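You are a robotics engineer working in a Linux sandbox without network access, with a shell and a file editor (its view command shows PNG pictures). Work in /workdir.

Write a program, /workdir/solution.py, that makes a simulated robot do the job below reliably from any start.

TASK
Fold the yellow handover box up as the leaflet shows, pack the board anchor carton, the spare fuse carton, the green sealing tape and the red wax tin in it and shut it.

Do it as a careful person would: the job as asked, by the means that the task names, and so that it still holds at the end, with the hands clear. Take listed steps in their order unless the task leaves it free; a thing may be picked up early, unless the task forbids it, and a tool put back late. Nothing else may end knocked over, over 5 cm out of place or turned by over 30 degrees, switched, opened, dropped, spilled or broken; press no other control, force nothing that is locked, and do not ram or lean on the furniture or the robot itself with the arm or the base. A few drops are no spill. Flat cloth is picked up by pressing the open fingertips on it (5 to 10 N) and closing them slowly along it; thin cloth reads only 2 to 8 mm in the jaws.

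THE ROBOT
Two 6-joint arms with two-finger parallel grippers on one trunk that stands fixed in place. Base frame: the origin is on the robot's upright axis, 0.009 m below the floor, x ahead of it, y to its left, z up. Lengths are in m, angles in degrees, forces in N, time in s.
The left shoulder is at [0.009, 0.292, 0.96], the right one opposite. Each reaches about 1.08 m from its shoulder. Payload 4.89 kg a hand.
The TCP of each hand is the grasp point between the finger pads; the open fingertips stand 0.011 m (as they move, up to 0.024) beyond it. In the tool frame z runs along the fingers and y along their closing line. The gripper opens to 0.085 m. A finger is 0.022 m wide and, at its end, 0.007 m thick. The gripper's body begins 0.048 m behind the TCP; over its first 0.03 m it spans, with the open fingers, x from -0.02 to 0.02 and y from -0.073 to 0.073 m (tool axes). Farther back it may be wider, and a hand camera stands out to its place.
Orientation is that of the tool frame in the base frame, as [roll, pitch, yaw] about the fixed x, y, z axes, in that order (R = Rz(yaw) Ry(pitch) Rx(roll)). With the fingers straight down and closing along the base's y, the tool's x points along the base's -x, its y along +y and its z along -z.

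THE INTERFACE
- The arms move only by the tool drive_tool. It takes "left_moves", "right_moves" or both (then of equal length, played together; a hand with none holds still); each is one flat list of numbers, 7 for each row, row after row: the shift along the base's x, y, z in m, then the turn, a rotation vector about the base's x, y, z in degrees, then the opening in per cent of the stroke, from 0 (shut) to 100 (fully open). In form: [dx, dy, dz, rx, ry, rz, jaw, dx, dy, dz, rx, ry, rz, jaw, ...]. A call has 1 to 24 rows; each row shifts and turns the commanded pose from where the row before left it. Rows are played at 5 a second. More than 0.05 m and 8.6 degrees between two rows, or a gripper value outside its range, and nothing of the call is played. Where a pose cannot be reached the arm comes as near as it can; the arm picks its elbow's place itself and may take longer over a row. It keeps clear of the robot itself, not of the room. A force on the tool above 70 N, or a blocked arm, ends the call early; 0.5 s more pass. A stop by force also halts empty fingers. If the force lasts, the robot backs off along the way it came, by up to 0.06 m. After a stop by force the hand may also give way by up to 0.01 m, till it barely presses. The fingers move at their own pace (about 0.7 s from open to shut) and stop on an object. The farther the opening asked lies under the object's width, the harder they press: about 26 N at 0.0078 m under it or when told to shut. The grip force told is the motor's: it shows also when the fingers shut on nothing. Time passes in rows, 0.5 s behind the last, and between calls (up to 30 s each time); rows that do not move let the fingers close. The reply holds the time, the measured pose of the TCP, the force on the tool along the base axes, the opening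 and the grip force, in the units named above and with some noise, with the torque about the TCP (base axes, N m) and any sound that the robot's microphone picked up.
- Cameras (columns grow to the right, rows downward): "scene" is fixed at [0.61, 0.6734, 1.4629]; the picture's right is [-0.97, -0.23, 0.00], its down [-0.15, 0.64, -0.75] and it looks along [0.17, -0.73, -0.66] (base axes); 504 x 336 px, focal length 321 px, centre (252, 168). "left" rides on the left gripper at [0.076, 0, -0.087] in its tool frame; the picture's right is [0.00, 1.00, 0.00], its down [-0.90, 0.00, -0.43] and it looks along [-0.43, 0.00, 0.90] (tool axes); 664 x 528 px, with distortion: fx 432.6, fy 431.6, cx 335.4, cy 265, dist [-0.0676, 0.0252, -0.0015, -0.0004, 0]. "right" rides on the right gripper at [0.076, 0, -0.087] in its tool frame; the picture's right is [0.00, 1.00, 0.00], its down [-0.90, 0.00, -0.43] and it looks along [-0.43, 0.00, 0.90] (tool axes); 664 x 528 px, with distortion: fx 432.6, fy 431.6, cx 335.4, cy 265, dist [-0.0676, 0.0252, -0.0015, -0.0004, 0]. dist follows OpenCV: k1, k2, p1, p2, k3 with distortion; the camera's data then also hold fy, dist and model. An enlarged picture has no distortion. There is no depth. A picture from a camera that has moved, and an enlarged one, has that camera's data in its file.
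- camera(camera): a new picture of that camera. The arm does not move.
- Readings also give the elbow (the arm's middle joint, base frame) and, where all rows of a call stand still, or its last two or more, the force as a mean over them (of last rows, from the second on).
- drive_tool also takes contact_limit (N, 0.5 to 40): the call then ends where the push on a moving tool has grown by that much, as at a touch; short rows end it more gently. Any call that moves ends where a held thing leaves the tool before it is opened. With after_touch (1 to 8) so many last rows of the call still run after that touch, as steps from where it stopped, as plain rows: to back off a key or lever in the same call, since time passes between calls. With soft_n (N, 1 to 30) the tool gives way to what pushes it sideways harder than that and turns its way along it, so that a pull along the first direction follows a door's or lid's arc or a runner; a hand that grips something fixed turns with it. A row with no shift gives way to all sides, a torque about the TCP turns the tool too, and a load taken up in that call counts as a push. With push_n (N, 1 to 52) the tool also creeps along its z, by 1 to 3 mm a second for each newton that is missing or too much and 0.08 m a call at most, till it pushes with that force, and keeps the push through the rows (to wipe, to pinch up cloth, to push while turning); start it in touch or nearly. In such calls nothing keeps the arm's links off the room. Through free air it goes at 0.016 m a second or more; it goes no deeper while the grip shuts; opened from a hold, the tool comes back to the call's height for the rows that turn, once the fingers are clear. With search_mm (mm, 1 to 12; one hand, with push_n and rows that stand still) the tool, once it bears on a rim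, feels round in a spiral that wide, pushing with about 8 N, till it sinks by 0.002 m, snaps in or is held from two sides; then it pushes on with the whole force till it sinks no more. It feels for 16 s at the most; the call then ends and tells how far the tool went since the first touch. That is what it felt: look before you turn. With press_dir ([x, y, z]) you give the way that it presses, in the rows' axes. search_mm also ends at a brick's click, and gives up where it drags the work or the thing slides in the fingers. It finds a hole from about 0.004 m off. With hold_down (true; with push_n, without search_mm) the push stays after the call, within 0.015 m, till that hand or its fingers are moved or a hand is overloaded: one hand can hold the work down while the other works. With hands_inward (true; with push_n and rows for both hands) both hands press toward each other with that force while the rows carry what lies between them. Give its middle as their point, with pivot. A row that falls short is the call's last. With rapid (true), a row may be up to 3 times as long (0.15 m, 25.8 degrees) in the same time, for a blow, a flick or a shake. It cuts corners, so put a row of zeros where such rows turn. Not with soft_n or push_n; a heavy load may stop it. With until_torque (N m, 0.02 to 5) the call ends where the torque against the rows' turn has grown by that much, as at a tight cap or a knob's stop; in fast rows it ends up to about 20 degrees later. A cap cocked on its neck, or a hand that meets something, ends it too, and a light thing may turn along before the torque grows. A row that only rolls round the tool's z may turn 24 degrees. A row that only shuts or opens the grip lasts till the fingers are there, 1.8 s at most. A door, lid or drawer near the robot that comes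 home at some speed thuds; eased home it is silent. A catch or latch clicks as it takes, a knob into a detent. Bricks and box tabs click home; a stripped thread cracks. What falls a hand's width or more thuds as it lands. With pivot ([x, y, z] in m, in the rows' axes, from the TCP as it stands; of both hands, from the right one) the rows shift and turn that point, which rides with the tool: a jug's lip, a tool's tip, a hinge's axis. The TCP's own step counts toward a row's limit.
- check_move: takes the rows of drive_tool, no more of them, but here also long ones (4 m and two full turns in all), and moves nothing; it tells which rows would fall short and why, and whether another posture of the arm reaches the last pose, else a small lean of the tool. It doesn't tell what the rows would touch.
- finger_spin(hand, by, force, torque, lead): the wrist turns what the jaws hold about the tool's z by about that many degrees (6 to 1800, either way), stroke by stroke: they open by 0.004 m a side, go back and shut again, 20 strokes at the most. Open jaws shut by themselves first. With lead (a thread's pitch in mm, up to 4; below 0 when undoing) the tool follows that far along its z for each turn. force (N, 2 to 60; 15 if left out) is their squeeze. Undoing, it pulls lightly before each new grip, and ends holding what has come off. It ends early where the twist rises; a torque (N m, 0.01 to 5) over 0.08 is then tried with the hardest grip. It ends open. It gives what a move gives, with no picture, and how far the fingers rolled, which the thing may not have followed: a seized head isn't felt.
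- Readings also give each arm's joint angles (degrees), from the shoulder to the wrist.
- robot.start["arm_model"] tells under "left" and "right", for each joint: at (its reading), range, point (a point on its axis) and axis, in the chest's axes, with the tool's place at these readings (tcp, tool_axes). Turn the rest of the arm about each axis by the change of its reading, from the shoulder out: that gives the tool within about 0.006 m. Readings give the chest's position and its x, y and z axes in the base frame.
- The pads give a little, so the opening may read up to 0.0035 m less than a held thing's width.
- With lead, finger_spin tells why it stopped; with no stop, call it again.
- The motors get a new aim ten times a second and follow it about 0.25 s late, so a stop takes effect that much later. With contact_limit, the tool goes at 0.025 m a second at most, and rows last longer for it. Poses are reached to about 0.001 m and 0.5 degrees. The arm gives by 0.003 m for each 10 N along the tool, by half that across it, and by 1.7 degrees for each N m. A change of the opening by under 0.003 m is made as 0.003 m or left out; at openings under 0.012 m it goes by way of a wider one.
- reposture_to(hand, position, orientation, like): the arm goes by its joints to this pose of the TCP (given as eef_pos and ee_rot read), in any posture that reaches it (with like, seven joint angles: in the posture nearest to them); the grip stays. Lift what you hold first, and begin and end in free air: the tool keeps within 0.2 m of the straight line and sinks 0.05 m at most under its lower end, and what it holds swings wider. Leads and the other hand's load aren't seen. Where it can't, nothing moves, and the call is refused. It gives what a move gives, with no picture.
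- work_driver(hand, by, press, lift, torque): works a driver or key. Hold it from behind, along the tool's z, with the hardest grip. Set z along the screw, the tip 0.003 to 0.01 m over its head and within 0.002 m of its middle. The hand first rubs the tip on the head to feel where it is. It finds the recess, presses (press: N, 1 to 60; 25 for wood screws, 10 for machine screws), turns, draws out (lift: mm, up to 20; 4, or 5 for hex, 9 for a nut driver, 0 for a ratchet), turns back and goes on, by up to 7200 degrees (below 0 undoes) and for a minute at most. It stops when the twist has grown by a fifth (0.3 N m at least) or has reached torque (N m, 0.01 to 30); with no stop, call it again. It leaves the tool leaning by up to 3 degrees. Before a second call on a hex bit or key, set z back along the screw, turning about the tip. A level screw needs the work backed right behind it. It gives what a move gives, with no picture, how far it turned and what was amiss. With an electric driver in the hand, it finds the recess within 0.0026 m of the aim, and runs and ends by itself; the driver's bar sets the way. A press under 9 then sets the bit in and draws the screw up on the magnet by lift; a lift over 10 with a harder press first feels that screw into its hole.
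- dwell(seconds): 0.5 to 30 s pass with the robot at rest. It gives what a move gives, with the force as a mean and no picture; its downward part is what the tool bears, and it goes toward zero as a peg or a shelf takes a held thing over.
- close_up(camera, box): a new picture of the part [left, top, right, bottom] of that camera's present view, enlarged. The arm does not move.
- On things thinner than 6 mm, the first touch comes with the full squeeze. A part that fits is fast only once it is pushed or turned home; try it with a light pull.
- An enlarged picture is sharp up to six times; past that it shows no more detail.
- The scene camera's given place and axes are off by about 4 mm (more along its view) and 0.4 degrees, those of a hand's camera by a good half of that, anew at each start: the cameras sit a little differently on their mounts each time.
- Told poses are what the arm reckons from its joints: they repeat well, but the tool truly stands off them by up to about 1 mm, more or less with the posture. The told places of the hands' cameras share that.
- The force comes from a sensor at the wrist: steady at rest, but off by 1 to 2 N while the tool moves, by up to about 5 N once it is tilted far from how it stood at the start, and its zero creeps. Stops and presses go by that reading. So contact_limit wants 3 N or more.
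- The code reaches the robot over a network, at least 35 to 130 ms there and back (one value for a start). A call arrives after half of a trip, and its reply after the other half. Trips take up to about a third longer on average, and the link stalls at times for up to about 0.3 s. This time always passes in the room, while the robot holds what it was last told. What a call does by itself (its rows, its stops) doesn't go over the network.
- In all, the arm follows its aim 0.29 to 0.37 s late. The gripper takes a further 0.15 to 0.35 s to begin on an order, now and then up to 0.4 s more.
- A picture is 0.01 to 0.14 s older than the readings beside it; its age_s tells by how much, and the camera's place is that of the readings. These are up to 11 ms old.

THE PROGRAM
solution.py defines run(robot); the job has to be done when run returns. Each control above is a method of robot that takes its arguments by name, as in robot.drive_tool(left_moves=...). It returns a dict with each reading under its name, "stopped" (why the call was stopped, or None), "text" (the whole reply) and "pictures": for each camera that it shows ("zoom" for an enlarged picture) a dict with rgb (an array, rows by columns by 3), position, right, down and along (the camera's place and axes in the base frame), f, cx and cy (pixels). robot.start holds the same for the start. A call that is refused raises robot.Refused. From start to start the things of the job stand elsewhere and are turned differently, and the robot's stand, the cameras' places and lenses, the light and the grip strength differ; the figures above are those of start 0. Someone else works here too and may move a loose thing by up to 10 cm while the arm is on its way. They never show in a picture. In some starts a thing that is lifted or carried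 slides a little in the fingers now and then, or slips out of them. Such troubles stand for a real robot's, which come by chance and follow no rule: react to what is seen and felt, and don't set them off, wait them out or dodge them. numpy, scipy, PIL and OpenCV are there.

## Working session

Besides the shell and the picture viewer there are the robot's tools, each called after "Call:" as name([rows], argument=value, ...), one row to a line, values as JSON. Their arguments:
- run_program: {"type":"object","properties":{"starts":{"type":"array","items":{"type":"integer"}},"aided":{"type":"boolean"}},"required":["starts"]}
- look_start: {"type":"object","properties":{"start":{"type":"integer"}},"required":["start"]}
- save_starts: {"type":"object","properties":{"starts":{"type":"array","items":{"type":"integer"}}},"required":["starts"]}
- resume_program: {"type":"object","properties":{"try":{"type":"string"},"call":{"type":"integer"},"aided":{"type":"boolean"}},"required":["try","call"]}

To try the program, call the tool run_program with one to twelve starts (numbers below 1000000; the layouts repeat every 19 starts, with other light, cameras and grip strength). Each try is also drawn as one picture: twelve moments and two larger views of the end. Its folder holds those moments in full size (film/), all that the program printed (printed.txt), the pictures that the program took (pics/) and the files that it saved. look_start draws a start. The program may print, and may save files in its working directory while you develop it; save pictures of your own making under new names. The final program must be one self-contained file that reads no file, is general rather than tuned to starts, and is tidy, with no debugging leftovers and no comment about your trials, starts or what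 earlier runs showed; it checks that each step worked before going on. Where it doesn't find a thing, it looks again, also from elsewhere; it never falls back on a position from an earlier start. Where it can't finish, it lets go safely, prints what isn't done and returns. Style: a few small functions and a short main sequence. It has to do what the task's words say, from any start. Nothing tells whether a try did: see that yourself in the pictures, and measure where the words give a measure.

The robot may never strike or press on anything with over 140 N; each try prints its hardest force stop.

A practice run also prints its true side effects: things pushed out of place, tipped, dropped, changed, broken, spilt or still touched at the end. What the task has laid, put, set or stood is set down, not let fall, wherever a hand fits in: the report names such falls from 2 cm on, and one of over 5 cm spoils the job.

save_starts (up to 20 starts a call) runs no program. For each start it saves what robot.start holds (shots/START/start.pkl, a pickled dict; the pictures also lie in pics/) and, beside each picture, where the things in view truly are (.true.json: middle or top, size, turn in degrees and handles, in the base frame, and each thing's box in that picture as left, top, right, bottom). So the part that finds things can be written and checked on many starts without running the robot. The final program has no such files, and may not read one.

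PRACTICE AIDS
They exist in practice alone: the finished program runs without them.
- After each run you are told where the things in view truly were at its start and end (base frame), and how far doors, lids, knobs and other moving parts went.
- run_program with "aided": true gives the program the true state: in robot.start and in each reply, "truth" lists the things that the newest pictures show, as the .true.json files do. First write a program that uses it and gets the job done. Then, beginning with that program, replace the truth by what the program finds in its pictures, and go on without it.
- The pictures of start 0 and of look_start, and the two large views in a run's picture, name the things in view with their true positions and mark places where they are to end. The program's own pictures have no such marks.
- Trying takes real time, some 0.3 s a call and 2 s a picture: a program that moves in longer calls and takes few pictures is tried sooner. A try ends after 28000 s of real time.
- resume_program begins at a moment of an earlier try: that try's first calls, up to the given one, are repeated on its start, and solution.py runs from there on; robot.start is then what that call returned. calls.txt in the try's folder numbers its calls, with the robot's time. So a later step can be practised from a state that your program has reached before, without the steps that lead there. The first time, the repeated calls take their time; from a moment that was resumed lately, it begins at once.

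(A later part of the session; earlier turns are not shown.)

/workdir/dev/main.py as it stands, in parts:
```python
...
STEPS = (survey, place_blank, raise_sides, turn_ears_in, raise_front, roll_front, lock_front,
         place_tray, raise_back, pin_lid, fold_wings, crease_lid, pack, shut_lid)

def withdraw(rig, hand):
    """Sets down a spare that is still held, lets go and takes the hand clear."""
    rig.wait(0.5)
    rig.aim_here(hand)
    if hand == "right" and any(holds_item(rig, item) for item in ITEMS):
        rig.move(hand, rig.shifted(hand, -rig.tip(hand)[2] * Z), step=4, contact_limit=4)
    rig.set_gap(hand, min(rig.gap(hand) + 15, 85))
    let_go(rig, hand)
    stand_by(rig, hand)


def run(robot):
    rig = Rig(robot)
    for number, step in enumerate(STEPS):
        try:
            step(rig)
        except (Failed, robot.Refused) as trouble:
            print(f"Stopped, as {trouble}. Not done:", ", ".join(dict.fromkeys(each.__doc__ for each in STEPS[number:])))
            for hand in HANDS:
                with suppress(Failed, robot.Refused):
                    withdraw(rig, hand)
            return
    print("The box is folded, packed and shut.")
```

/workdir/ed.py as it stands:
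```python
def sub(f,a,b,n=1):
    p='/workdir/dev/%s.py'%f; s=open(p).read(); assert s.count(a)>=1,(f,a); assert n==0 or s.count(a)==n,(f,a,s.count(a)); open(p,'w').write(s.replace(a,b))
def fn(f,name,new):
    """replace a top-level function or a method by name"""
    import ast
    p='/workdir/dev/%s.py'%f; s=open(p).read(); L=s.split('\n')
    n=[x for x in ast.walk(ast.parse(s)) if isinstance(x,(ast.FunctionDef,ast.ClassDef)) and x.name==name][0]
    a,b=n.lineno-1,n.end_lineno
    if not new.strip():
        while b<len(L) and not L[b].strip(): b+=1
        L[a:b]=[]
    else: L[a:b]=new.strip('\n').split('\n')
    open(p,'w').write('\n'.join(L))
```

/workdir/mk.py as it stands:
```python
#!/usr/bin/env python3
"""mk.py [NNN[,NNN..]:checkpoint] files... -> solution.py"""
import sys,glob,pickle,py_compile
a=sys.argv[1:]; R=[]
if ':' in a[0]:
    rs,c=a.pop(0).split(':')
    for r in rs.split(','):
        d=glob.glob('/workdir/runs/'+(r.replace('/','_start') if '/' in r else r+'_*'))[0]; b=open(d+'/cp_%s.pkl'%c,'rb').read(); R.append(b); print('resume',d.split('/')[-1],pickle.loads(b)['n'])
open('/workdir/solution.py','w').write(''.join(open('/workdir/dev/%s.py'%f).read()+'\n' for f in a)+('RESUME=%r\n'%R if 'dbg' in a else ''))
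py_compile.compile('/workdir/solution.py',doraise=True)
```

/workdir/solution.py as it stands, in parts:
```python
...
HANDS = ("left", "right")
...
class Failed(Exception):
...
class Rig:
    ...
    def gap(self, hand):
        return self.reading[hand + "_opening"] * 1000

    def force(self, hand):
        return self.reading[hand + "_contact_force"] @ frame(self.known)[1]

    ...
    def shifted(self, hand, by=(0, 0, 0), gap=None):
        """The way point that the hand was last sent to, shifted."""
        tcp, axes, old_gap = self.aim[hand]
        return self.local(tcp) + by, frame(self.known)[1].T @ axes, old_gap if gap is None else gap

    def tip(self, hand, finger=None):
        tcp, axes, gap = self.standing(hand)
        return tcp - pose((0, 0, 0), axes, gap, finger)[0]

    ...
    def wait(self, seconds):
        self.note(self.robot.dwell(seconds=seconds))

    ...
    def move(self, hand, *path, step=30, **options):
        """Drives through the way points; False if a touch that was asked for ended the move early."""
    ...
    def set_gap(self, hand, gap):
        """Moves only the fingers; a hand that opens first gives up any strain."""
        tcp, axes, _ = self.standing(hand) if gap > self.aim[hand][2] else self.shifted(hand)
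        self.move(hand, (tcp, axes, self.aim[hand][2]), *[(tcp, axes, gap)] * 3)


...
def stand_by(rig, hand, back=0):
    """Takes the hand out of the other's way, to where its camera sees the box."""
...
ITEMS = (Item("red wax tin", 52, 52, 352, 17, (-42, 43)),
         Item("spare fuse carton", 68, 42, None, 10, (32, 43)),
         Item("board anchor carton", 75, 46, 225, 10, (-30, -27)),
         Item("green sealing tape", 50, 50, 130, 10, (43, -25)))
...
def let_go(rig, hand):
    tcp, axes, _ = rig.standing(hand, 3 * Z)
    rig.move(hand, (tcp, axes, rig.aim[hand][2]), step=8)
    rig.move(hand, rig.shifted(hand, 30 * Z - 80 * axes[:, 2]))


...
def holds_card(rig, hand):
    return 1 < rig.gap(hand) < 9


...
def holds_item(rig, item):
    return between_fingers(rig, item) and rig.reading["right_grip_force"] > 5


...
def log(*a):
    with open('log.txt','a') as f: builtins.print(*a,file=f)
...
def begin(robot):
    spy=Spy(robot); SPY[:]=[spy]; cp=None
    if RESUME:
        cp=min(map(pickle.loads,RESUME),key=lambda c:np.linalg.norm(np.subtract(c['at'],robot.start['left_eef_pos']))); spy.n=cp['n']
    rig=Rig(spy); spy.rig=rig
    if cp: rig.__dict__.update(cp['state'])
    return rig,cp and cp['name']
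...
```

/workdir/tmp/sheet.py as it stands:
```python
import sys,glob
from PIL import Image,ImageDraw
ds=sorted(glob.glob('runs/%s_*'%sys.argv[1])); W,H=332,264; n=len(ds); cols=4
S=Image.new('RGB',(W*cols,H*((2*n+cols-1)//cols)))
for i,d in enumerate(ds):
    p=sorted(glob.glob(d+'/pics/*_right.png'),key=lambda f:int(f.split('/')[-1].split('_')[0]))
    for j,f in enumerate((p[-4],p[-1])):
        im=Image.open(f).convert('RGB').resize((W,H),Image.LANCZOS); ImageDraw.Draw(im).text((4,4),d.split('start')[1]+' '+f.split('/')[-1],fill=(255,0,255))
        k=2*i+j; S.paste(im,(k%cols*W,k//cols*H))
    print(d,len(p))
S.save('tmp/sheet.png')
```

Call:
resume_program(try="051_start22", call=321, aided=true)

```text
start 22: the program ran to its end; ended at 649 s after 42 calls; force stops 1, the hardest at 70 N; side effects: spares is still touched; picture: runs/055_start22/film.png
truly, at the start (base frame, m): yellow handover box middle [0.778, 0.196, 0.756], turned 13.0 degrees; board anchor carton middle [0.945, -0.137, 0.777], turned -52.0 degrees; yellow handover box inside top [0.778, 0.198, 0.757], turned 13.0 degrees; spare fuse carton middle [0.815, -0.117, 0.776], turned -46.0 degrees; green sealing tape middle [0.88, -0.193, 0.776], turned -49.0 degrees; red wax tin middle [0.88, -0.061, 0.776], turned -49.0 degrees; yellow handover box left back ear middle [0.635, 0.289, 0.756], turned to 0.0 degrees (shut 90.0, open 0.0); yellow handover box back wall middle [0.75, 0.316, 0.756], turned to -0.0 degrees (shut 90.0, open 0.0); yellow handover box left lid wing middle [0.617, 0.41, 0.756], turned to 0.0 degrees (shut 90.0, open 0.0); yellow handover box lid middle [0.722, 0.431, 0.756], turned to 0.0 degrees (shut 90.0, open 0.0); yellow handover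 box left side middle [0.663, 0.169, 0.756], turned to 0.0 degrees (shut 90.0, open 0.0); yellow handover box right back ear middle [0.865, 0.343, 0.756], turned to 0.0 degrees (shut 90.0, open 0.0); yellow handover box right lid wing middle [0.827, 0.459, 0.756], turned to 0.0 degrees (shut 90.0, open 0.0); spares board middle [0.88, -0.127, 0.76], turned -49.0 degrees; yellow handover box lid flap middle [0.696, 0.542, 0.756], turned to 0.0 degrees (shut 90.0, open 0.0); yellow handover box right side middle [0.893, 0.224, 0.756], turned to 0.0 degrees (shut 90.0, open 0.0)
truly, at the end (base frame, m): yellow handover box middle [0.732, 0.168, 0.756], turned 11.0 degrees; board anchor carton middle [0.945, -0.137, 0.777], turned -52.0 degrees; yellow handover box inside top [0.732, 0.17, 0.757], turned 11.0 degrees; spare fuse carton middle [0.815, -0.117, 0.776], turned -46.0 degrees; green sealing tape middle [0.88, -0.193, 0.776], turned -49.0 degrees; red wax tin middle [0.88, -0.061, 0.776], turned -49.0 degrees; yellow handover box inner wall middle [0.748, 0.08, 0.783], turned to 92.4 degrees (shut 90.0, open 0.0); yellow handover box front wall middle [0.75, 0.073, 0.783], turned to 89.5 degrees (shut 90.0, open 0.0); yellow handover box wall top middle [0.749, 0.076, 0.809], turned to 86.9 degrees (shut 90.0, open 0.0); yellow handover box right side middle [0.822, 0.185, 0.783], turned to 89.0 degrees (shut 90.0, open 0.0); yellow handover box lid flap middle [0.678, 0.456, 0.92], turned to -0.2 degrees (shut 90.0, open 0.0); yellow handover box left side middle [0.642, 0.151, 0.783], turned to 89.0 degrees (shut 90.0, open 0.0); yellow handover box right back ear middle [0.776, 0.276, 0.783], turned to 81.7 degrees (shut 90.0, open 0.0); yellow handover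 box left back ear middle [0.652, 0.253, 0.783], turned to 81.7 degrees (shut 90.0, open 0.0); yellow handover box back wall middle [0.71, 0.287, 0.767], turned to 23.7 degrees (shut 90.0, open 0.0); yellow handover box left lid wing middle [0.587, 0.358, 0.843], turned to 0.0 degrees (shut 90.0, open 0.0)
truly, parts that move: yellow handover box left back ear turns from 90 (shut) to 0 (open) degrees: 0 at the start, 0 to 81.7 on the way, 81.7 at the end; yellow handover box back wall turns from 90 (shut) to 0 (open) degrees: -0 at the start, -0 to 86.2 on the way, 23.7 at the end; yellow handover box left lid wing turns from 90 (shut) to 0 (open) degrees: 0 at the start, 0 to 0 on the way, 0 at the end; yellow handover box lid turns from 90 (shut) to 0 (open) degrees: 0 at the start, 0 to 51 on the way, 42.9 at the end; yellow handover box left side turns from 90 (shut) to 0 (open) degrees: 0 at the start, 0 to 90 on the way, 89 at the end; yellow handover box right back ear turns from 90 (shut) to 0 (open) degrees: 0 at the start, 0 to 89.3 on the way, 81.7 at the end; yellow handover box right lid wing turns from 90 (shut) to 0 (open) degrees: 0 at the start, 0 to 0 on the way, 0 at the end; yellow handover box lid flap turns from 90 (shut) to 0 (open) degrees: 0 at the start, -2.7 to 9.7 on the way, -0.2 at the end
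Stopped, as a test. Not done: raise the back wall, fold the wings and the flap, raise the lid, pack the spares, shut the lid
```

```bash
cd /workdir && for d in runs/053_* runs/054_* runs/055_*; do echo $d; sed -n '/FIRE/,$p' $d/log.txt | cut -c1-150; done
```

```text
runs/053_start7
FIRE
Stopped, as a test. Not done: pack the spares, shut the lid
505 L -223.9,199.4,300.7 g85.2/0 F -0.1,0.6,0.3 | -2.4,-0.2,0.3 y-0.0 t0  
506 L -223.8,199.3,303.8 g85.2/0 F -0.0,0.7,0.5 | -2.4,-0.2,0.3 y-0.0 t0  
507 L -257.4,198.7,405.9 g85.2/0 F -0.3,0.1,0.1 | -2.5,-0.1,0.3 y0.0 t0  
509 L -219.9,200.7,300.4 g85.2/0 F -0.5,0.3,0.6 | -2.4,-0.2,0.3 y-0.0 t0  
511 R -41.6,-149.3,14.5 g50.4/20 F 0.3,0.2,-0.1 | -2.5,0.0,0.3 y0.2 t0 wax@-44,-148,20 t0 !! stopped in row 18 (right hand): touch
512 R -42.3,-149.3,17.6 g65.2/0 F 0.7,0.5,-0.1 | -2.5,0.0,0.3 y0.2 t0 wax@-43,-150,10 t0 
513 R -42.6,-149.3,20.6 g65.2/0 F 0.4,0.2,-0.6 | -2.5,0.0,0.3 y0.2 t0  
514 R -59.0,-149.4,129.5 g65.2/0 F 0.2,0.4,-0.6 | -2.5,0.0,0.3 y0.2 t0  
516 R -70.5,-207.4,228.7 g85.2/0 F -0.8,0.3,0.2 | -2.5,0.0,0.3 y0.2 t0  
runs/054_start22
FIRE
Stopped, as a test. Not done: roll the front wall over the ears, lock the tabs of the front wall, bring the lid within reach, raise the back wall, fol
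257 L 1.1,14.2,1.3 g16.9/0 F -2.7,1.0,2.5 | 0.7,1.2,-0.0 y0.3 t0 iw=8 wt=96 !! stops so far: 1, the hardest at 70 N | stopped in row 2 (left hand): th
258 wait FL -2.6,0.2,2.3 FR 1.5,3.1,2.9  !! stops so far: 1, the hardest at 70 N
259 R -17.3,-130.9,45.9 g17.9/0 F 0.9,1.5,0.8 | 0.7,1.2,-0.0 y0.3 t0 fw=36 iw=4 wt=73 !! stops so far: 1, the hardest at 70 N
260 R -18.3,-131.0,48.3 g17.9/0 F 1.3,1.6,0.7 | 0.7,1.2,-0.0 y0.3 t0 fw=38 wt=68 !! stops so far: 1, the hardest at 70 N
261 R -56.0,-96.7,140.1 g17.9/0 F 1.2,1.3,-0.5 | 0.9,1.1,-0.0 y0.2 t0 iw=2 wt=55 !! stops so far: 1, the hardest at 70 N
262 wait FL -0.4,-0.2,1.9 FR 1.1,0.9,-0.7  !! stops so far: 1, the hardest at 70 N
263 R -69.4,-206.4,229.8 g85.3/0 F -0.8,-0.0,-2.0 | 0.9,1.1,-0.0 y0.2 t0  !! stops so far: 1, the hardest at 70 N
runs/055_start22
FIRE
Stopped, as a test. Not done: raise the back wall, fold the wings and the flap, raise the lid, pack the spares, shut the lid
356 wait FL -0.0,1.0,-1.1 FR -3.0,-0.7,42.5 bw=86 
357 L -0.4,20.7,242.6 g17.9/0 F 0.1,-0.3,1.4 | -0.4,0.4,-0.0 y-0.0 t0 bw=75 lf=-1 rbe=88 
358 L -0.2,20.9,245.9 g17.9/0 F 0.2,-0.6,0.8 | -0.4,0.4,-0.0 y-0.0 t0  
359 L -14.1,-7.4,349.3 g17.9/0 F 0.0,-0.3,1.0 | -0.4,0.4,-0.0 y-0.0 t0 bw=24 lbe=82 rbe=82 
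361 L -69.8,257.3,229.5 g85.3/0 F -0.4,-0.4,-0.7 | -0.4,0.4,-0.0 y-0.0 t0  
363 R 32.9,-29.9,1.6 g16.9/0 F -2.9,0.9,3.1 | -0.4,-0.3,0.3 y-0.3 t0  !! stops so far: 1, the hardest at 70 N | stopped in row 3 (right hand): the for
```

```bash
cd /workdir && python3 - <<'E'
from ed import *
fn('main','withdraw','''
def release(rig, hand):
    """Sets down a spare that is still held, and opens the fingers if anything is between them."""
    rig.wait(0.5)
    if hand == "right" and any(holds_item(rig, item) for item in ITEMS):
        rig.move(hand, rig.shifted(hand, -rig.tip(hand)[2] * Z), step=4, contact_limit=4)
    if rig.gap(hand) > 1:
        rig.set_gap(hand, min(rig.gap(hand) + 15, 85))


def withdraw(rig):
    """Takes both hands clear, last the one that holds the box down."""
    for hand in sorted(HANDS, key=lambda each: rig.force(each)[2]):
        for attempt in range(2):
            with suppress(Failed, rig.robot.Refused):
                release(rig, hand)
                let_go(rig, hand)
                stand_by(rig, hand)
                break
''')
sub('main','''            for hand in HANDS:
                with suppress(Failed, robot.Refused):
                    withdraw(rig, hand)
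''','''            withdraw(rig)
''')
E
cat > dev/y4.py <<'E'
_run=run
def run(robot):
    global STEPS,Rig
    rig,done=begin(robot); names=[f.__name__ for f in STEPS]; STEPS=STEPS[names.index(done)+1:]
    n0=rig.robot.n; fired=[]; _play=rig.play
    cond={'raise_front':lambda:rig.robot.n>n0+1,
          'crease_lid':lambda:holds_item(rig,ITEMS[0]) and rig.tip('right')[2]>65 and rig.tip('right')[1]<-100,
          'place_tray':lambda:holds_card(rig,'left') and rig.tip('left')[1]<80 and rig.tip('left')[2]>200}[done]
    def play(*a):
        _play(*a)
        if not fired and cond(): fired.append(1); log('FIRE'); raise Failed('a test')
    rig.play=play; Rig=lambda r:rig
    _run(robot)
E
./mk.py $(cat parts) main dbg y4 && python3 - <<'E'
import pickle
R=[open(p,'rb').read() for p in ('runs/049_start7/cp_crease_lid.pkl','runs/051_start22/cp_raise_front.pkl','runs/051_start22/cp_place_tray.pkl')]
open('solution.py','a').write('RESUME=%r\n'%R)
E
tail -42 dev/main.py
```

```text
# ---------------------------------------------------------------- the job

STEPS = (survey, place_blank, raise_sides, turn_ears_in, raise_front, roll_front, lock_front,
         place_tray, raise_back, pin_lid, fold_wings, crease_lid, pack, shut_lid)


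def release(rig, hand):
    """Sets down a spare that is still held, and opens the fingers if anything is between them."""
    rig.wait(0.5)
    if hand == "right" and any(holds_item(rig, item) for item in ITEMS):
        rig.move(hand, rig.shifted(hand, -rig.tip(hand)[2] * Z), step=4, contact_limit=4)
    if rig.gap(hand) > 1:
        rig.set_gap(hand, min(rig.gap(hand) + 15, 85))


def withdraw(rig):
    """Takes both hands clear, last the one that holds the box down."""
    for hand in sorted(HANDS, key=lambda each: rig.force(each)[2]):
        for attempt in range(2):
            with suppress(Failed, rig.robot.Refused):
                release(rig, hand)
                let_go(rig, hand)
                stand_by(rig, hand)
                break


def run(robot):
    rig = Rig(robot)
    for number, step in enumerate(STEPS):
        try:
            step(rig)
        except (Failed, robot.Refused) as trouble:
            print(f"Stopped, as {trouble}. Not done:", ", ".join(dict.fromkeys(each.__doc__ for each in STEPS[number:])))
            withdraw(rig)
            return
    print("The box is folded, packed and shut.")
```

Call:
resume_program(try="051_start22", call=252, aided=true)

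```text
start 22: the program ran to its end; ended at 475 s after 15 calls; force stops 0; side effects: none; picture: runs/056_start22/film.png
truly, at the start (base frame, m): yellow handover box middle [0.778, 0.196, 0.756], turned 13.0 degrees; board anchor carton middle [0.945, -0.137, 0.777], turned -52.0 degrees; yellow handover box inside top [0.778, 0.198, 0.757], turned 13.0 degrees; spare fuse carton middle [0.815, -0.117, 0.776], turned -46.0 degrees; green sealing tape middle [0.88, -0.193, 0.776], turned -49.0 degrees; red wax tin middle [0.88, -0.061, 0.776], turned -49.0 degrees; yellow handover box left back ear middle [0.635, 0.289, 0.756], turned to 0.0 degrees (shut 90.0, open 0.0); yellow handover box back wall middle [0.75, 0.316, 0.756], turned to -0.0 degrees (shut 90.0, open 0.0); yellow handover box left lid wing middle [0.617, 0.41, 0.756], turned to 0.0 degrees (shut 90.0, open 0.0); yellow handover box lid middle [0.722, 0.431, 0.756], turned to 0.0 degrees (shut 90.0, open 0.0); yellow handover box left side middle [0.663, 0.169, 0.756], turned to 0.0 degrees (shut 90.0, open 0.0); yellow handover box right back ear middle [0.865, 0.343, 0.756], turned to 0.0 degrees (shut 90.0, open 0.0); yellow handover box right lid wing middle [0.827, 0.459, 0.756], turned to 0.0 degrees (shut 90.0, open 0.0); spares board middle [0.88, -0.127, 0.76], turned -49.0 degrees; yellow handover box lid flap middle [0.696, 0.542, 0.756], turned to 0.0 degrees (shut 90.0, open 0.0); yellow handover box right side middle [0.893, 0.224, 0.756], turned to 0.0 degrees (shut 90.0, open 0.0)
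truly, at the end (base frame, m): yellow handover box middle [0.747, 0.219, 0.756], turned 12.0 degrees; board anchor carton middle [0.945, -0.137, 0.777], turned -52.0 degrees; yellow handover box inside top [0.747, 0.221, 0.758], turned 12.0 degrees; spare fuse carton middle [0.815, -0.117, 0.776], turned -46.0 degrees; green sealing tape middle [0.88, -0.193, 0.776], turned -49.0 degrees; red wax tin middle [0.88, -0.061, 0.776], turned -49.0 degrees; yellow handover box inner wall middle [0.775, 0.086, 0.823], turned to 1.4 degrees (shut 90.0, open 0.0); yellow handover box wall top middle [0.775, 0.084, 0.793], turned to 52.5 degrees (shut 90.0, open 0.0); yellow handover box left front ear middle [0.703, 0.11, 0.785], turned to 80.8 degrees (shut 90.0, open 0.0); yellow handover box left lid wing middle [0.592, 0.437, 0.756], turned to 0.0 degrees (shut 90.0, open 0.0); yellow handover box lid middle [0.698, 0.455, 0.756], turned to 0.0 degrees (shut 90.0, open 0.0); yellow handover box front wall middle [0.771, 0.104, 0.773], turned to 39.4 degrees (shut 90.0, open 0.0); yellow handover box left back ear middle [0.663, 0.301, 0.785], turned to 80.8 degrees (shut 90.0, open 0.0); yellow handover box lid flap middle [0.675, 0.566, 0.756], turned to 0.0 degrees (shut 90.0, open 0.0); yellow handover box right front ear middle [0.831, 0.136, 0.785], turned to 80.8 degrees (shut 90.0, open 0.0); yellow handover box back wall middle [0.722, 0.34, 0.756], turned to -0.0 degrees (shut 90.0, open 0.0)
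truly, parts that move: yellow handover box left back ear turns from 90 (shut) to 0 (open) degrees: 0 at the start, 0 to 80.8 on the way, 80.8 at the end; yellow handover box back wall turns from 90 (shut) to 0 (open) degrees: -0 at the start, -0 to -0 on the way, -0 at the end; yellow handover box left lid wing turns from 90 (shut) to 0 (open) degrees: 0 at the start, 0 to 0 on the way, 0 at the end; yellow handover box lid turns from 90 (shut) to 0 (open) degrees: 0 at the start, 0 to 0 on the way, 0 at the end; yellow handover box left side turns from 90 (shut) to 0 (open) degrees: 0 at the start, 0 to 85.7 on the way, 84.3 at the end; yellow handover box right back ear turns from 90 (shut) to 0 (open) degrees: 0 at the start, 0 to 80.6 on the way, 80.6 at the end; yellow handover box right lid wing turns from 90 (shut) to 0 (open) degrees: 0 at the start, 0 to 0 on the way, 0 at the end; yellow handover box lid flap turns from 90 (shut) to 0 (open) degrees: 0 at the start, 0 to 0 on the way, 0 at the end
Stopped, as a test. Not done: roll the front wall over the ears, lock the tabs of the front wall, bring the lid within reach, raise the back wall, fold the wings and the flap, raise the lid, pack the spares, shut the lid
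```

Call:
resume_program(try="051_start22", call=321, aided=true)

```text
start 22: the program ran to its end; ended at 654 s after 45 calls; force stops 0; side effects: none; picture: runs/057_start22/film.png
truly, at the start (base frame, m): yellow handover box middle [0.778, 0.196, 0.756], turned 13.0 degrees; board anchor carton middle [0.945, -0.137, 0.777], turned -52.0 degrees; yellow handover box inside top [0.778, 0.198, 0.757], turned 13.0 degrees; spare fuse carton middle [0.815, -0.117, 0.776], turned -46.0 degrees; green sealing tape middle [0.88, -0.193, 0.776], turned -49.0 degrees; red wax tin middle [0.88, -0.061, 0.776], turned -49.0 degrees; yellow handover box left back ear middle [0.635, 0.289, 0.756], turned to 0.0 degrees (shut 90.0, open 0.0); yellow handover box back wall middle [0.75, 0.316, 0.756], turned to -0.0 degrees (shut 90.0, open 0.0); yellow handover box left lid wing middle [0.617, 0.41, 0.756], turned to 0.0 degrees (shut 90.0, open 0.0); yellow handover box lid middle [0.722, 0.431, 0.756], turned to 0.0 degrees (shut 90.0, open 0.0); yellow handover box left side middle [0.663, 0.169, 0.756], turned to 0.0 degrees (shut 90.0, open 0.0); yellow handover box right back ear middle [0.865, 0.343, 0.756], turned to 0.0 degrees (shut 90.0, open 0.0); yellow handover box right lid wing middle [0.827, 0.459, 0.756], turned to 0.0 degrees (shut 90.0, open 0.0); spares board middle [0.88, -0.127, 0.76], turned -49.0 degrees; yellow handover box lid flap middle [0.696, 0.542, 0.756], turned to 0.0 degrees (shut 90.0, open 0.0); yellow handover box right side middle [0.893, 0.224, 0.756], turned to 0.0 degrees (shut 90.0, open 0.0)
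truly, at the end (base frame, m): yellow handover box middle [0.721, 0.165, 0.756], turned 10.0 degrees; board anchor carton middle [0.945, -0.137, 0.777], turned -52.0 degrees; yellow handover box inside top [0.721, 0.167, 0.757], turned 10.0 degrees; spare fuse carton middle [0.815, -0.117, 0.776], turned -46.0 degrees; green sealing tape middle [0.88, -0.193, 0.776], turned -49.0 degrees; red wax tin middle [0.88, -0.061, 0.776], turned -49.0 degrees; yellow handover box lid flap middle [0.67, 0.451, 0.922], turned to -0.2 degrees (shut 90.0, open 0.0); yellow handover box left lid wing middle [0.577, 0.355, 0.845], turned to 0.0 degrees (shut 90.0, open 0.0); yellow handover box lid middle [0.684, 0.372, 0.842], turned to 20.6 degrees (shut 90.0, open 0.0); yellow handover box wall top middle [0.737, 0.073, 0.809], turned to 86.8 degrees (shut 90.0, open 0.0); yellow handover box right lid wing middle [0.79, 0.393, 0.845], turned to 0.0 degrees (shut 90.0, open 0.0); yellow handover box front wall middle [0.738, 0.07, 0.783], turned to 89.5 degrees (shut 90.0, open 0.0); yellow handover box inner wall middle [0.737, 0.077, 0.783], turned to 92.4 degrees (shut 90.0, open 0.0); yellow handover box left back ear middle [0.642, 0.25, 0.783], turned to 81.9 degrees (shut 90.0, open 0.0); yellow handover box back wall middle [0.7, 0.284, 0.767], turned to 24.2 degrees (shut 90.0, open 0.0); yellow handover box right back ear middle [0.766, 0.272, 0.783], turned to 81.9 degrees (shut 90.0, open 0.0)
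truly, parts that move: yellow handover box left back ear turns from 90 (shut) to 0 (open) degrees: 0 at the start, 0 to 89.4 on the way, 81.9 at the end; yellow handover box back wall turns from 90 (shut) to 0 (open) degrees: -0 at the start, -0 to 86.8 on the way, 24.2 at the end; yellow handover box left lid wing turns from 90 (shut) to 0 (open) degrees: 0 at the start, 0 to 0 on the way, 0 at the end; yellow handover box lid turns from 90 (shut) to 0 (open) degrees: 0 at the start, 0 to 51.6 on the way, 20.6 at the end; yellow handover box left side turns from 90 (shut) to 0 (open) degrees: 0 at the start, 0 to 90 on the way, 89 at the end; yellow handover box right back ear turns from 90 (shut) to 0 (open) degrees: 0 at the start, 0 to 89.4 on the way, 81.9 at the end; yellow handover box right lid wing turns from 90 (shut) to 0 (open) degrees: 0 at the start, 0 to 0 on the way, 0 at the end; yellow handover box lid flap turns from 90 (shut) to 0 (open) degrees: 0 at the start, -2.2 to 10 on the way, -0.2 at the end
Stopped, as a test. Not done: raise the back wall, fold the wings and the flap, raise the lid, pack the spares, shut the lid
```

```bash
cd /workdir && for d in runs/056_* runs/057_*; do echo $d; sed -n '/FIRE/,$p' $d/log.txt | cut -c1-130; done
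```

```text
runs/056_start22
FIRE
Stopped, as a test. Not done: roll the front wall over the ears, lock the tabs of the front wall, bring the lid within reach, rais
258 R -18.3,-88.7,82.3 g17.9/0 F 0.7,0.4,-0.1 | 0.2,0.8,-0.0 y0.1 t0 fw=66 iw=1 lfe=86 rfe=86 wt=54 
259 R -18.2,-87.8,85.2 g17.9/0 F 1.3,0.8,0.1 | 0.2,0.8,-0.0 y0.1 t0 fw=65 wt=56 
260 R -56.3,-50.1,174.7 g17.9/0 F 1.1,1.7,-0.3 | 0.2,0.8,-0.0 y0.1 t0 fw=40 lfe=81 rfe=81 wt=52 
262 R -70.1,-207.5,229.2 g85.3/0 F -1.1,-0.3,-1.3 | 0.2,0.8,-0.0 y0.1 t0  
264 L 0.7,11.3,7.1 g0.0/28 F -1.1,-0.2,-1.5 | 0.2,0.8,0.3 y0.1 t0  
265 L 0.3,63.9,98.7 g0.0/29 F -0.7,-0.1,-1.7 | 0.2,0.8,0.3 y0.1 t0  
267 L -70.0,257.7,229.4 g85.3/0 F -0.4,-0.3,-0.5 | 0.1,0.7,0.3 y0.3 t0  
runs/057_start22
FIRE
Stopped, as a test. Not done: raise the back wall, fold the wings and the flap, raise the lid, pack the spares, shut the lid
357 L -0.8,20.9,241.9 g17.9/0 F -0.0,-0.1,1.3 | -0.5,0.1,-0.0 y0.1 t0 bw=76 lbe=88 l=38 lf=-1 rbe=88 
358 L -0.9,20.7,244.3 g17.9/0 F 0.0,-0.5,1.1 | -0.5,0.1,-0.0 y0.1 t0  
359 L -15.4,-6.4,348.6 g17.9/0 F -0.2,-0.4,0.6 | -0.5,0.1,-0.0 y0.1 t0 bw=24 lbe=82 l=21 rbe=82 
361 L -69.3,257.4,229.8 g85.3/0 F -0.4,-0.4,-0.7 | -0.4,0.4,-0.0 y-0.0 t0  
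363 R 35.3,-29.5,5.6 g0.0/28 F -1.4,0.1,37.2 | -0.4,0.4,-0.0 y-0.0 t0  
364 R -19.6,-30.7,72.3 g0.0/28 F -0.7,1.2,-1.0 | -12.0,-1.4,0.3 y-0.6 t0  
366 R -69.1,-208.3,228.4 g85.3/0 F -0.9,-0.1,-1.2 | -12.0,-1.4,0.3 y-0.7 t0  
```

```bash
cd /workdir && ./mk.py $(cat parts) main && cp solution.py old/solution_058.py && grep -c 'pickle\|open(\|log(' solution.py; wc -l solution.py
```

```text
0
1216 solution.py
```

Call:
run_program(starts=[110,111,112,113,114,115,116,117,118,119,120,121])

```text
start 110: the program ran to its end; ended at 1362 s after 753 calls; force stops 0; side effects: none; picture: runs/058_start110/film.png
truly, at the start (base frame, m): yellow handover box middle [0.78, 0.358, 0.752], turned 8.0 degrees; board anchor carton middle [0.92, -0.052, 0.773], turned 2.0 degrees; yellow handover box inside top [0.779, 0.36, 0.754], turned 8.0 degrees; spare fuse carton middle [0.828, -0.146, 0.773], turned 8.0 degrees; green sealing tape middle [0.927, -0.138, 0.772], turned 5.0 degrees; red wax tin middle [0.821, -0.06, 0.773], turned 5.0 degrees; yellow handover box left back ear middle [0.645, 0.463, 0.752], turned to 0.0 degrees (shut 90.0, open 0.0); yellow handover box left side middle [0.663, 0.342, 0.752], turned to 0.0 degrees (shut 90.0, open 0.0); yellow handover box back wall middle [0.762, 0.48, 0.752], turned to -0.0 degrees (shut 90.0, open 0.0); yellow handover box left lid wing middle [0.638, 0.585, 0.752], turned to 0.0 degrees (shut 90.0, open 0.0); yellow handover box left front ear middle [0.68, 0.22, 0.752], turned to -0.0 degrees (shut 90.0, open 0.0); yellow handover box lid middle [0.745, 0.597, 0.752], turned to 0.0 degrees (shut 90.0, open 0.0); yellow handover box front wall middle [0.797, 0.236, 0.752], turned to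 -0.0 degrees (shut 90.0, open 0.0); yellow handover box wall top middle [0.801, 0.207, 0.752], turned to -0.0 degrees (shut 90.0, open 0.0); yellow handover box right back ear middle [0.879, 0.496, 0.752], turned to 0.0 degrees (shut 90.0, open 0.0); yellow handover box right side middle [0.897, 0.375, 0.752], turned to 0.0 degrees (shut 90.0, open 0.0)
truly, at the end (base frame, m): yellow handover box middle [0.723, 0.148, 0.752], turned 4.0 degrees; yellow handover box wall top middle [0.73, 0.055, 0.805], turned to 93.7 degrees (shut 90.0, open 0.0); yellow handover box front wall middle [0.73, 0.051, 0.779], turned to 89.5 degrees (shut 90.0, open 0.0); yellow handover box inner wall middle [0.73, 0.058, 0.779], turned to 86.8 degrees (shut 90.0, open 0.0); yellow handover box lid flap middle [0.729, 0.062, 0.777], turned to 84.2 degrees (shut 90.0, open 0.0); yellow handover box lid middle [0.722, 0.155, 0.802], turned to 94.2 degrees (shut 90.0, open 0.0); yellow handover box left side middle [0.631, 0.141, 0.779], turned to 89.7 degrees (shut 90.0, open 0.0); yellow handover box left lid wing middle [0.638, 0.146, 0.781], turned to 96.6 degrees (shut 90.0, open 0.0); spares board middle [0.874, -0.099, 0.757], turned 5.0 degrees; yellow handover box right lid wing middle [0.807, 0.159, 0.781], turned to 96.8 degrees (shut 90.0, open 0.0); yellow handover box right side middle [0.814, 0.155, 0.779], turned to 89.7 degrees (shut 90.0, open 0.0); yellow handover box left back ear middle [0.654, 0.236, 0.779], turned to 89.5 degrees (shut 90.0, open 0.0); yellow handover box back wall middle [0.715, 0.245, 0.779], turned to 87.8 degrees (shut 90.0, open 0.0)
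truly, parts that move: yellow handover box left back ear turns from 90 (shut) to 0 (open) degrees: 0 at the start, -77.1 to 139.8 on the way, 89.5 at the end; yellow handover box left side turns from 90 (shut) to 0 (open) degrees: 0 at the start, 0 to 160.6 on the way, 89.7 at the end; yellow handover box back wall turns from 90 (shut) to 0 (open) degrees: -0 at the start, -0.5 to 90.2 on the way, 87.8 at the end; yellow handover box left lid wing turns from 90 (shut) to 0 (open) degrees: 0 at the start, -0.1 to 167.6 on the way, 96.6 at the end; yellow handover box left front ear turns from 90 (shut) to 0 (open) degrees: -0 at the start, -77.1 to 140 on the way, 89.6 at the end; yellow handover box lid turns from 90 (shut) to 0 (open) degrees: 0 at the start, 0 to 94.2 on the way, 94.2 at the end; yellow handover box front wall turns from 90 (shut) to 0 (open) degrees: -0 at the start, -0.9 to 90.8 on the way, 89.5 at the end; yellow handover box wall top turns from 90 (shut) to 0 (open) degrees: -0 at the start, -0.2 to 98.1 on the way, 93.7 at the end
The box is folded, packed and shut.

start 111: the program ran to its end; ended at 1317 s after 735 calls; force stops 0; side effects: none; picture: runs/058_start111/film.png
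truly, at the start (base frame, m): yellow handover box middle [0.734, 0.382, 0.753], turned 1.0 degrees; board anchor carton middle [0.842, 0.035, 0.774], turned 43.0 degrees; yellow handover box inside top [0.734, 0.384, 0.755], turned 1.0 degrees; spare fuse carton middle [0.836, -0.097, 0.774], turned 49.0 degrees; green sealing tape middle [0.905, -0.024, 0.773], turned 46.0 degrees; red wax tin middle [0.773, -0.037, 0.774], turned 46.0 degrees; yellow handover box left front ear middle [0.62, 0.257, 0.753], turned to -0.0 degrees (shut 90.0, open 0.0); yellow handover box left side middle [0.616, 0.379, 0.753], turned to 0.0 degrees (shut 90.0, open 0.0); yellow handover box front wall middle [0.738, 0.259, 0.753], turned to -0.0 degrees (shut 90.0, open 0.0); yellow handover box wall top middle [0.738, 0.229, 0.753], turned to -0.0 degrees (shut 90.0, open 0.0); yellow handover box left back ear middle [0.613, 0.502, 0.753], turned to 0.0 degrees (shut 90.0, open 0.0); yellow handover box inner wall middle [0.739, 0.2, 0.753], turned to -0.0 degrees (shut 90.0, open 0.0); yellow handover box back wall middle [0.731, 0.506, 0.753], turned to -0.0 degrees (shut 90.0, open 0.0); yellow handover box right front ear middle [0.855, 0.263, 0.753], turned to -0.0 degrees (shut 90.0, open 0.0); yellow handover box right side middle [0.853, 0.385, 0.753], turned to 0.0 degrees (shut 90.0, open 0.0); spares board middle [0.839, -0.031, 0.758], turned 46.0 degrees
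truly, at the end (base frame, m): yellow handover box middle [0.653, 0.183, 0.753], turned -3.0 degrees; yellow handover box wall top middle [0.648, 0.09, 0.806], turned to 93.2 degrees (shut 90.0, open 0.0); yellow handover box front wall middle [0.648, 0.087, 0.78], turned to 89.5 degrees (shut 90.0, open 0.0); yellow handover box inner wall middle [0.648, 0.093, 0.78], turned to 87.3 degrees (shut 90.0, open 0.0); yellow handover box lid flap middle [0.649, 0.098, 0.778], turned to 84.2 degrees (shut 90.0, open 0.0); yellow handover box lid middle [0.653, 0.19, 0.803], turned to 94.2 degrees (shut 90.0, open 0.0); yellow handover box left side middle [0.561, 0.188, 0.78], turned to 89.6 degrees (shut 90.0, open 0.0); yellow handover box left lid wing middle [0.568, 0.192, 0.782], turned to 96.0 degrees (shut 90.0, open 0.0); yellow handover box right lid wing middle [0.737, 0.184, 0.782], turned to 96.9 degrees (shut 90.0, open 0.0); yellow handover box right side middle [0.744, 0.179, 0.78], turned to 89.6 degrees (shut 90.0, open 0.0); yellow handover box left back ear middle [0.595, 0.28, 0.78], turned to 89.5 degrees (shut 90.0, open 0.0); spares board middle [0.839, -0.031, 0.758], turned 46.0 degrees; yellow handover box back wall middle [0.657, 0.281, 0.78], turned to 87.8 degrees (shut 90.0, open 0.0)
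truly, parts that move: yellow handover box left front ear turns from 90 (shut) to 0 (open) degrees: -0 at the start, -77 to 139.7 on the way, 89.6 at the end; yellow handover box left side turns from 90 (shut) to 0 (open) degrees: 0 at the start, 0 to 160.6 on the way, 89.6 at the end; yellow handover box front wall turns from 90 (shut) to 0 (open) degrees: -0 at the start, -0.8 to 90.5 on the way, 89.5 at the end; yellow handover box wall top turns from 90 (shut) to 0 (open) degrees: -0 at the start, -0.2 to 97.4 on the way, 93.2 at the end; yellow handover box left back ear turns from 90 (shut) to 0 (open) degrees: 0 at the start, -76.9 to 140.2 on the way, 89.5 at the end; yellow handover box inner wall turns from 90 (shut) to 0 (open) degrees: -0 at the start, -5.1 to 109.2 on the way, 87.3 at the end; yellow handover box back wall turns from 90 (shut) to 0 (open) degrees: -0 at the start, -0.4 to 90.2 on the way, 87.8 at the end; yellow handover box right front ear turns from 90 (shut) to 0 (open) degrees: -0 at the start, -74.6 to 139.9 on the way, 89.6 at the end
The box is folded, packed and shut.

start 112: the program ran to its end; ended at 1173 s after 627 calls; force stops 0; side effects: none; picture: runs/058_start112/film.png
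truly, at the start (base frame, m): yellow handover box middle [0.81, 0.142, 0.742], turned -11.0 degrees; board anchor carton middle [0.966, -0.266, 0.763], turned -5.0 degrees; yellow handover box inside top [0.81, 0.144, 0.744], turned -11.0 degrees; spare fuse carton middle [0.863, -0.348, 0.763], turned 1.0 degrees; green sealing tape middle [0.963, -0.352, 0.762], turned -2.0 degrees; red wax tin middle [0.866, -0.262, 0.763], turned -2.0 degrees; yellow handover box left side middle [0.694, 0.164, 0.742], turned to 0.0 degrees (shut 90.0, open 0.0); yellow handover box left back ear middle [0.718, 0.285, 0.742], turned to 0.0 degrees (shut 90.0, open 0.0); yellow handover box left front ear middle [0.671, 0.044, 0.742], turned to -0.0 degrees (shut 90.0, open 0.0); yellow handover box back wall middle [0.834, 0.263, 0.742], turned to -0.0 degrees (shut 90.0, open 0.0); yellow handover box front wall middle [0.787, 0.021, 0.742], turned to -0.0 degrees (shut 90.0, open 0.0); yellow handover box wall top middle [0.781, -0.008, 0.742], turned to -0.0 degrees (shut 90.0, open 0.0); yellow handover box left lid wing middle [0.751, 0.403, 0.742], turned to 0.0 degrees (shut 90.0, open 0.0); yellow handover box inner wall middle [0.775, -0.037, 0.742], turned to -0.0 degrees (shut 90.0, open 0.0); yellow handover box right side middle [0.926, 0.119, 0.742], turned to 0.0 degrees (shut 90.0, open 0.0); yellow handover box lid middle [0.856, 0.379, 0.742], turned to 0.0 degrees (shut 90.0, open 0.0)
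truly, at the end (base frame, m): yellow handover box middle [0.738, 0.09, 0.742], turned -15.0 degrees; board anchor carton middle [0.966, -0.266, 0.763], turned -5.0 degrees; yellow handover box inside top [0.738, 0.092, 0.744], turned -15.0 degrees; spare fuse carton middle [0.863, -0.348, 0.763], turned 1.0 degrees; green sealing tape middle [0.963, -0.352, 0.762], turned -2.0 degrees; red wax tin middle [0.709, 0.142, 0.754], turned -26.0 degrees; yellow handover box wall top middle [0.714, 0.0, 0.796], turned to 83.7 degrees (shut 90.0, open 0.0); yellow handover box left lid wing middle [0.702, 0.284, 0.854], turned to 97.1 degrees (shut 90.0, open 0.0); yellow handover box left front ear middle [0.653, 0.016, 0.769], turned to 89.6 degrees (shut 90.0, open 0.0); yellow handover box front wall middle [0.713, -0.003, 0.769], turned to 89.5 degrees (shut 90.0, open 0.0); yellow handover box lid flap middle [0.799, 0.318, 0.939], turned to 50.2 degrees (shut 90.0, open 0.0); yellow handover box inner wall middle [0.715, 0.004, 0.77], turned to 95.5 degrees (shut 90.0, open 0.0); yellow handover box left side middle [0.649, 0.114, 0.769], turned to 89.1 degrees (shut 90.0, open 0.0); yellow handover box lid middle [0.788, 0.278, 0.84], turned to 35.1 degrees (shut 90.0, open 0.0); yellow handover box right side middle [0.827, 0.066, 0.769], turned to 88.8 degrees (shut 90.0, open 0.0); yellow handover box left back ear middle [0.702, 0.201, 0.769], turned to 81.8 degrees (shut 90.0, open 0.0)
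truly, parts that move: yellow handover box left side turns from 90 (shut) to 0 (open) degrees: 0 at the start, 0 to 160.5 on the way, 89.1 at the end; yellow handover box left back ear turns from 90 (shut) to 0 (open) degrees: 0 at the start, -76.8 to 140 on the way, 81.8 at the end; yellow handover box left front ear turns from 90 (shut) to 0 (open) degrees: -0 at the start, -76.8 to 140.3 on the way, 89.6 at the end; yellow handover box back wall turns from 90 (shut) to 0 (open) degrees: -0 at the start, -0 to 90.5 on the way, 22.8 at the end; yellow handover box front wall turns from 90 (shut) to 0 (open) degrees: -0 at the start, -0 to 90.5 on the way, 89.5 at the end; yellow handover box wall top turns from 90 (shut) to 0 (open) degrees: -0 at the start, -0 to 98.4 on the way, 83.7 at the end; yellow handover box left lid wing turns from 90 (shut) to 0 (open) degrees: 0 at the start, 0 to 167 on the way, 97.1 at the end; yellow handover box inner wall turns from 90 (shut) to 0 (open) degrees: -0 at the start, -3.4 to 109.1 on the way, 95.5 at the end
Stopped, as the spare fuse carton is not to be seen. Not done: pack the spares, shut the lid

start 113: the program ran to its end; ended at 1331 s after 719 calls; force stops 0; side effects: none; picture: runs/058_start113/film.png
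truly, at the start (base frame, m): yellow handover box middle [0.713, 0.386, 0.751], turned 20.0 degrees; board anchor carton middle [0.809, -0.029, 0.772], turned 90.0 degrees; yellow handover box inside top [0.712, 0.388, 0.753], turned 20.0 degrees; spare fuse carton middle [0.9, -0.124, 0.772], turned 96.0 degrees; green sealing tape middle [0.895, -0.024, 0.771], turned 93.0 degrees; red wax tin middle [0.814, -0.129, 0.772], turned 93.0 degrees; yellow handover box left side middle [0.602, 0.345, 0.751], turned to 0.0 degrees (shut 90.0, open 0.0); yellow handover box left back ear middle [0.56, 0.461, 0.751], turned to 0.0 degrees (shut 90.0, open 0.0); yellow handover box back wall middle [0.67, 0.502, 0.751], turned to -0.0 degrees (shut 90.0, open 0.0); yellow handover box left front ear middle [0.644, 0.23, 0.751], turned to -0.0 degrees (shut 90.0, open 0.0); yellow handover box front wall middle [0.755, 0.27, 0.751], turned to -0.0 degrees (shut 90.0, open 0.0); yellow handover box wall top middle [0.766, 0.242, 0.751], turned to -0.0 degrees (shut 90.0, open 0.0); yellow handover box right side middle [0.824, 0.427, 0.751], turned to 0.0 degrees (shut 90.0, open 0.0); yellow handover box right back ear middle [0.782, 0.542, 0.751], turned to 0.0 degrees (shut 90.0, open 0.0); yellow handover box left lid wing middle [0.527, 0.579, 0.751], turned to 0.0 degrees (shut 90.0, open 0.0); yellow handover box inner wall middle [0.776, 0.215, 0.751], turned to -0.0 degrees (shut 90.0, open 0.0)
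truly, at the end (base frame, m): yellow handover box middle [0.673, 0.211, 0.751], turned 13.0 degrees; yellow handover box wall top middle [0.695, 0.12, 0.804], turned to 93.1 degrees (shut 90.0, open 0.0); yellow handover box front wall middle [0.696, 0.117, 0.778], turned to 89.5 degrees (shut 90.0, open 0.0); yellow handover box inner wall middle [0.694, 0.123, 0.778], turned to 87.4 degrees (shut 90.0, open 0.0); yellow handover box lid flap middle [0.693, 0.128, 0.78], turned to 85.5 degrees (shut 90.0, open 0.0); yellow handover box lid middle [0.671, 0.218, 0.803], turned to 93.0 degrees (shut 90.0, open 0.0); yellow handover box left lid wing middle [0.59, 0.195, 0.782], turned to 96.5 degrees (shut 90.0, open 0.0); yellow handover box left side middle [0.584, 0.19, 0.778], turned to 89.6 degrees (shut 90.0, open 0.0); spares board middle [0.854, -0.076, 0.756], turned 93.0 degrees; yellow handover box left back ear middle [0.591, 0.287, 0.778], turned to 89.5 degrees (shut 90.0, open 0.0); yellow handover box right lid wing middle [0.755, 0.234, 0.782], turned to 95.5 degrees (shut 90.0, open 0.0); yellow handover box right side middle [0.762, 0.232, 0.778], turned to 89.6 degrees (shut 90.0, open 0.0); yellow handover box back wall middle [0.65, 0.306, 0.778], turned to 87.7 degrees (shut 90.0, open 0.0)
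truly, parts that move: yellow handover box left side turns from 90 (shut) to 0 (open) degrees: 0 at the start, 0 to 160.7 on the way, 89.6 at the end; yellow handover box left back ear turns from 90 (shut) to 0 (open) degrees: 0 at the start, -77.3 to 139.9 on the way, 89.5 at the end; yellow handover box back wall turns from 90 (shut) to 0 (open) degrees: -0 at the start, -0.1 to 87.8 on the way, 87.7 at the end; yellow handover box left front ear turns from 90 (shut) to 0 (open) degrees: -0 at the start, -77.3 to 140.7 on the way, 89.6 at the end; yellow handover box front wall turns from 90 (shut) to 0 (open) degrees: -0 at the start, -0.7 to 90.5 on the way, 89.5 at the end; yellow handover box wall top turns from 90 (shut) to 0 (open) degrees: -0 at the start, -0.2 to 98.1 on the way, 93.1 at the end; yellow handover box right side turns from 90 (shut) to 0 (open) degrees: 0 at the start, 0 to 159.4 on the way, 89.6 at the end; yellow handover box right back ear turns from 90 (shut) to 0 (open) degrees: 0 at the start, -73.3 to 139.5 on the way, 89.5 at the end
The box is folded, packed and shut.

start 114: the program ran to its end; ended at 1285 s after 682 calls; force stops 0; side effects: none; picture: runs/058_start114/film.png
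truly, at the start (base frame, m): yellow handover box middle [0.763, -0.014, 0.742], turned -22.0 degrees; board anchor carton middle [0.739, -0.327, 0.763], turned 46.0 degrees; yellow handover box inside top [0.764, -0.012, 0.744], turned -22.0 degrees; spare fuse carton middle [0.739, -0.459, 0.763], turned 52.0 degrees; green sealing tape middle [0.804, -0.383, 0.762], turned 49.0 degrees; red wax tin middle [0.674, -0.403, 0.763], turned 49.0 degrees; yellow handover box left side middle [0.654, 0.031, 0.742], turned to 0.0 degrees (shut 90.0, open 0.0); yellow handover box left back ear middle [0.7, 0.144, 0.742], turned to 0.0 degrees (shut 90.0, open 0.0); yellow handover box left front ear middle [0.608, -0.082, 0.742], turned to -0.0 degrees (shut 90.0, open 0.0); spares board middle [0.739, -0.393, 0.747], turned 49.0 degrees; yellow handover box inner wall middle [0.694, -0.183, 0.742], turned to -0.0 degrees (shut 90.0, open 0.0); yellow handover box back wall middle [0.81, 0.1, 0.742], turned to -0.0 degrees (shut 90.0, open 0.0); yellow handover box front wall middle [0.716, -0.128, 0.742], turned to -0.0 degrees (shut 90.0, open 0.0); yellow handover box left lid wing middle [0.756, 0.254, 0.742], turned to 0.0 degrees (shut 90.0, open 0.0); yellow handover box wall top middle [0.705, -0.155, 0.742], turned to -0.0 degrees (shut 90.0, open 0.0); yellow handover box lid middle [0.855, 0.21, 0.742], turned to 0.0 degrees (shut 90.0, open 0.0)
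truly, at the end (base frame, m): yellow handover box middle [0.706, 0.01, 0.742], turned -25.0 degrees; yellow handover box wall top middle [0.666, -0.074, 0.795], turned to 93.5 degrees (shut 90.0, open 0.0); yellow handover box front wall middle [0.665, -0.077, 0.769], turned to 89.5 degrees (shut 90.0, open 0.0); yellow handover box inner wall middle [0.668, -0.071, 0.769], turned to 87.0 degrees (shut 90.0, open 0.0); yellow handover box lid flap middle [0.67, -0.067, 0.771], turned to 85.4 degrees (shut 90.0, open 0.0); yellow handover box lid middle [0.709, 0.017, 0.794], turned to 93.0 degrees (shut 90.0, open 0.0); yellow handover box left lid wing middle [0.631, 0.05, 0.773], turned to 94.7 degrees (shut 90.0, open 0.0); yellow handover box left side middle [0.623, 0.049, 0.769], turned to 89.7 degrees (shut 90.0, open 0.0); yellow handover box right side middle [0.789, -0.029, 0.769], turned to 89.7 degrees (shut 90.0, open 0.0); yellow handover box left back ear middle [0.69, 0.121, 0.769], turned to 89.5 degrees (shut 90.0, open 0.0); yellow handover box back wall middle [0.748, 0.099, 0.769], turned to 87.7 degrees (shut 90.0, open 0.0); spares board middle [0.739, -0.393, 0.747], turned 49.0 degrees
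truly, parts that move: yellow handover box left side turns from 90 (shut) to 0 (open) degrees: 0 at the start, 0 to 160.4 on the way, 89.7 at the end; yellow handover box left back ear turns from 90 (shut) to 0 (open) degrees: 0 at the start, -76.3 to 140.3 on the way, 89.5 at the end; yellow handover box left front ear turns from 90 (shut) to 0 (open) degrees: -0 at the start, -76.3 to 139.5 on the way, 89.6 at the end; yellow handover box inner wall turns from 90 (shut) to 0 (open) degrees: -0 at the start, -2.2 to 109.1 on the way, 87 at the end; yellow handover box back wall turns from 90 (shut) to 0 (open) degrees: -0 at the start, -0 to 90.5 on the way, 87.7 at the end; yellow handover box front wall turns from 90 (shut) to 0 (open) degrees: -0 at the start, -0 to 90.5 on the way, 89.5 at the end; yellow handover box left lid wing turns from 90 (shut) to 0 (open) degrees: 0 at the start, 0 to 164.5 on the way, 94.7 at the end; yellow handover box wall top turns from 90 (shut) to 0 (open) degrees: -0 at the start, -0 to 98 on the way, 93.5 at the end
The box is folded, packed and shut.

start 115: the program ran to its end; ended at 1342 s after 749 calls; force stops 0; side effects: none; picture: runs/058_start115/film.png
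truly, at the start (base frame, m): yellow handover box middle [0.822, 0.124, 0.748], turned -19.0 degrees; board anchor carton middle [0.85, -0.218, 0.769], turned 39.0 degrees; yellow handover box inside top [0.823, 0.125, 0.749], turned -19.0 degrees; spare fuse carton middle [0.833, -0.349, 0.768], turned 45.0 degrees; green sealing tape middle [0.907, -0.282, 0.768], turned 42.0 degrees; red wax tin middle [0.776, -0.285, 0.768], turned 42.0 degrees; yellow handover box left side middle [0.71, 0.162, 0.748], turned to 0.0 degrees (shut 90.0, open 0.0); yellow handover box left front ear middle [0.671, 0.046, 0.748], turned to -0.0 degrees (shut 90.0, open 0.0); yellow handover box left back ear middle [0.75, 0.278, 0.748], turned to 0.0 degrees (shut 90.0, open 0.0); yellow handover box front wall middle [0.782, 0.007, 0.748], turned to -0.0 degrees (shut 90.0, open 0.0); spares board middle [0.842, -0.284, 0.752], turned 42.0 degrees; yellow handover box back wall middle [0.862, 0.24, 0.748], turned to -0.0 degrees (shut 90.0, open 0.0); yellow handover box wall top middle [0.773, -0.021, 0.748], turned to -0.0 degrees (shut 90.0, open 0.0); yellow handover box left lid wing middle [0.799, 0.39, 0.748], turned to 0.0 degrees (shut 90.0, open 0.0); yellow handover box inner wall middle [0.763, -0.049, 0.748], turned to -0.0 degrees (shut 90.0, open 0.0)
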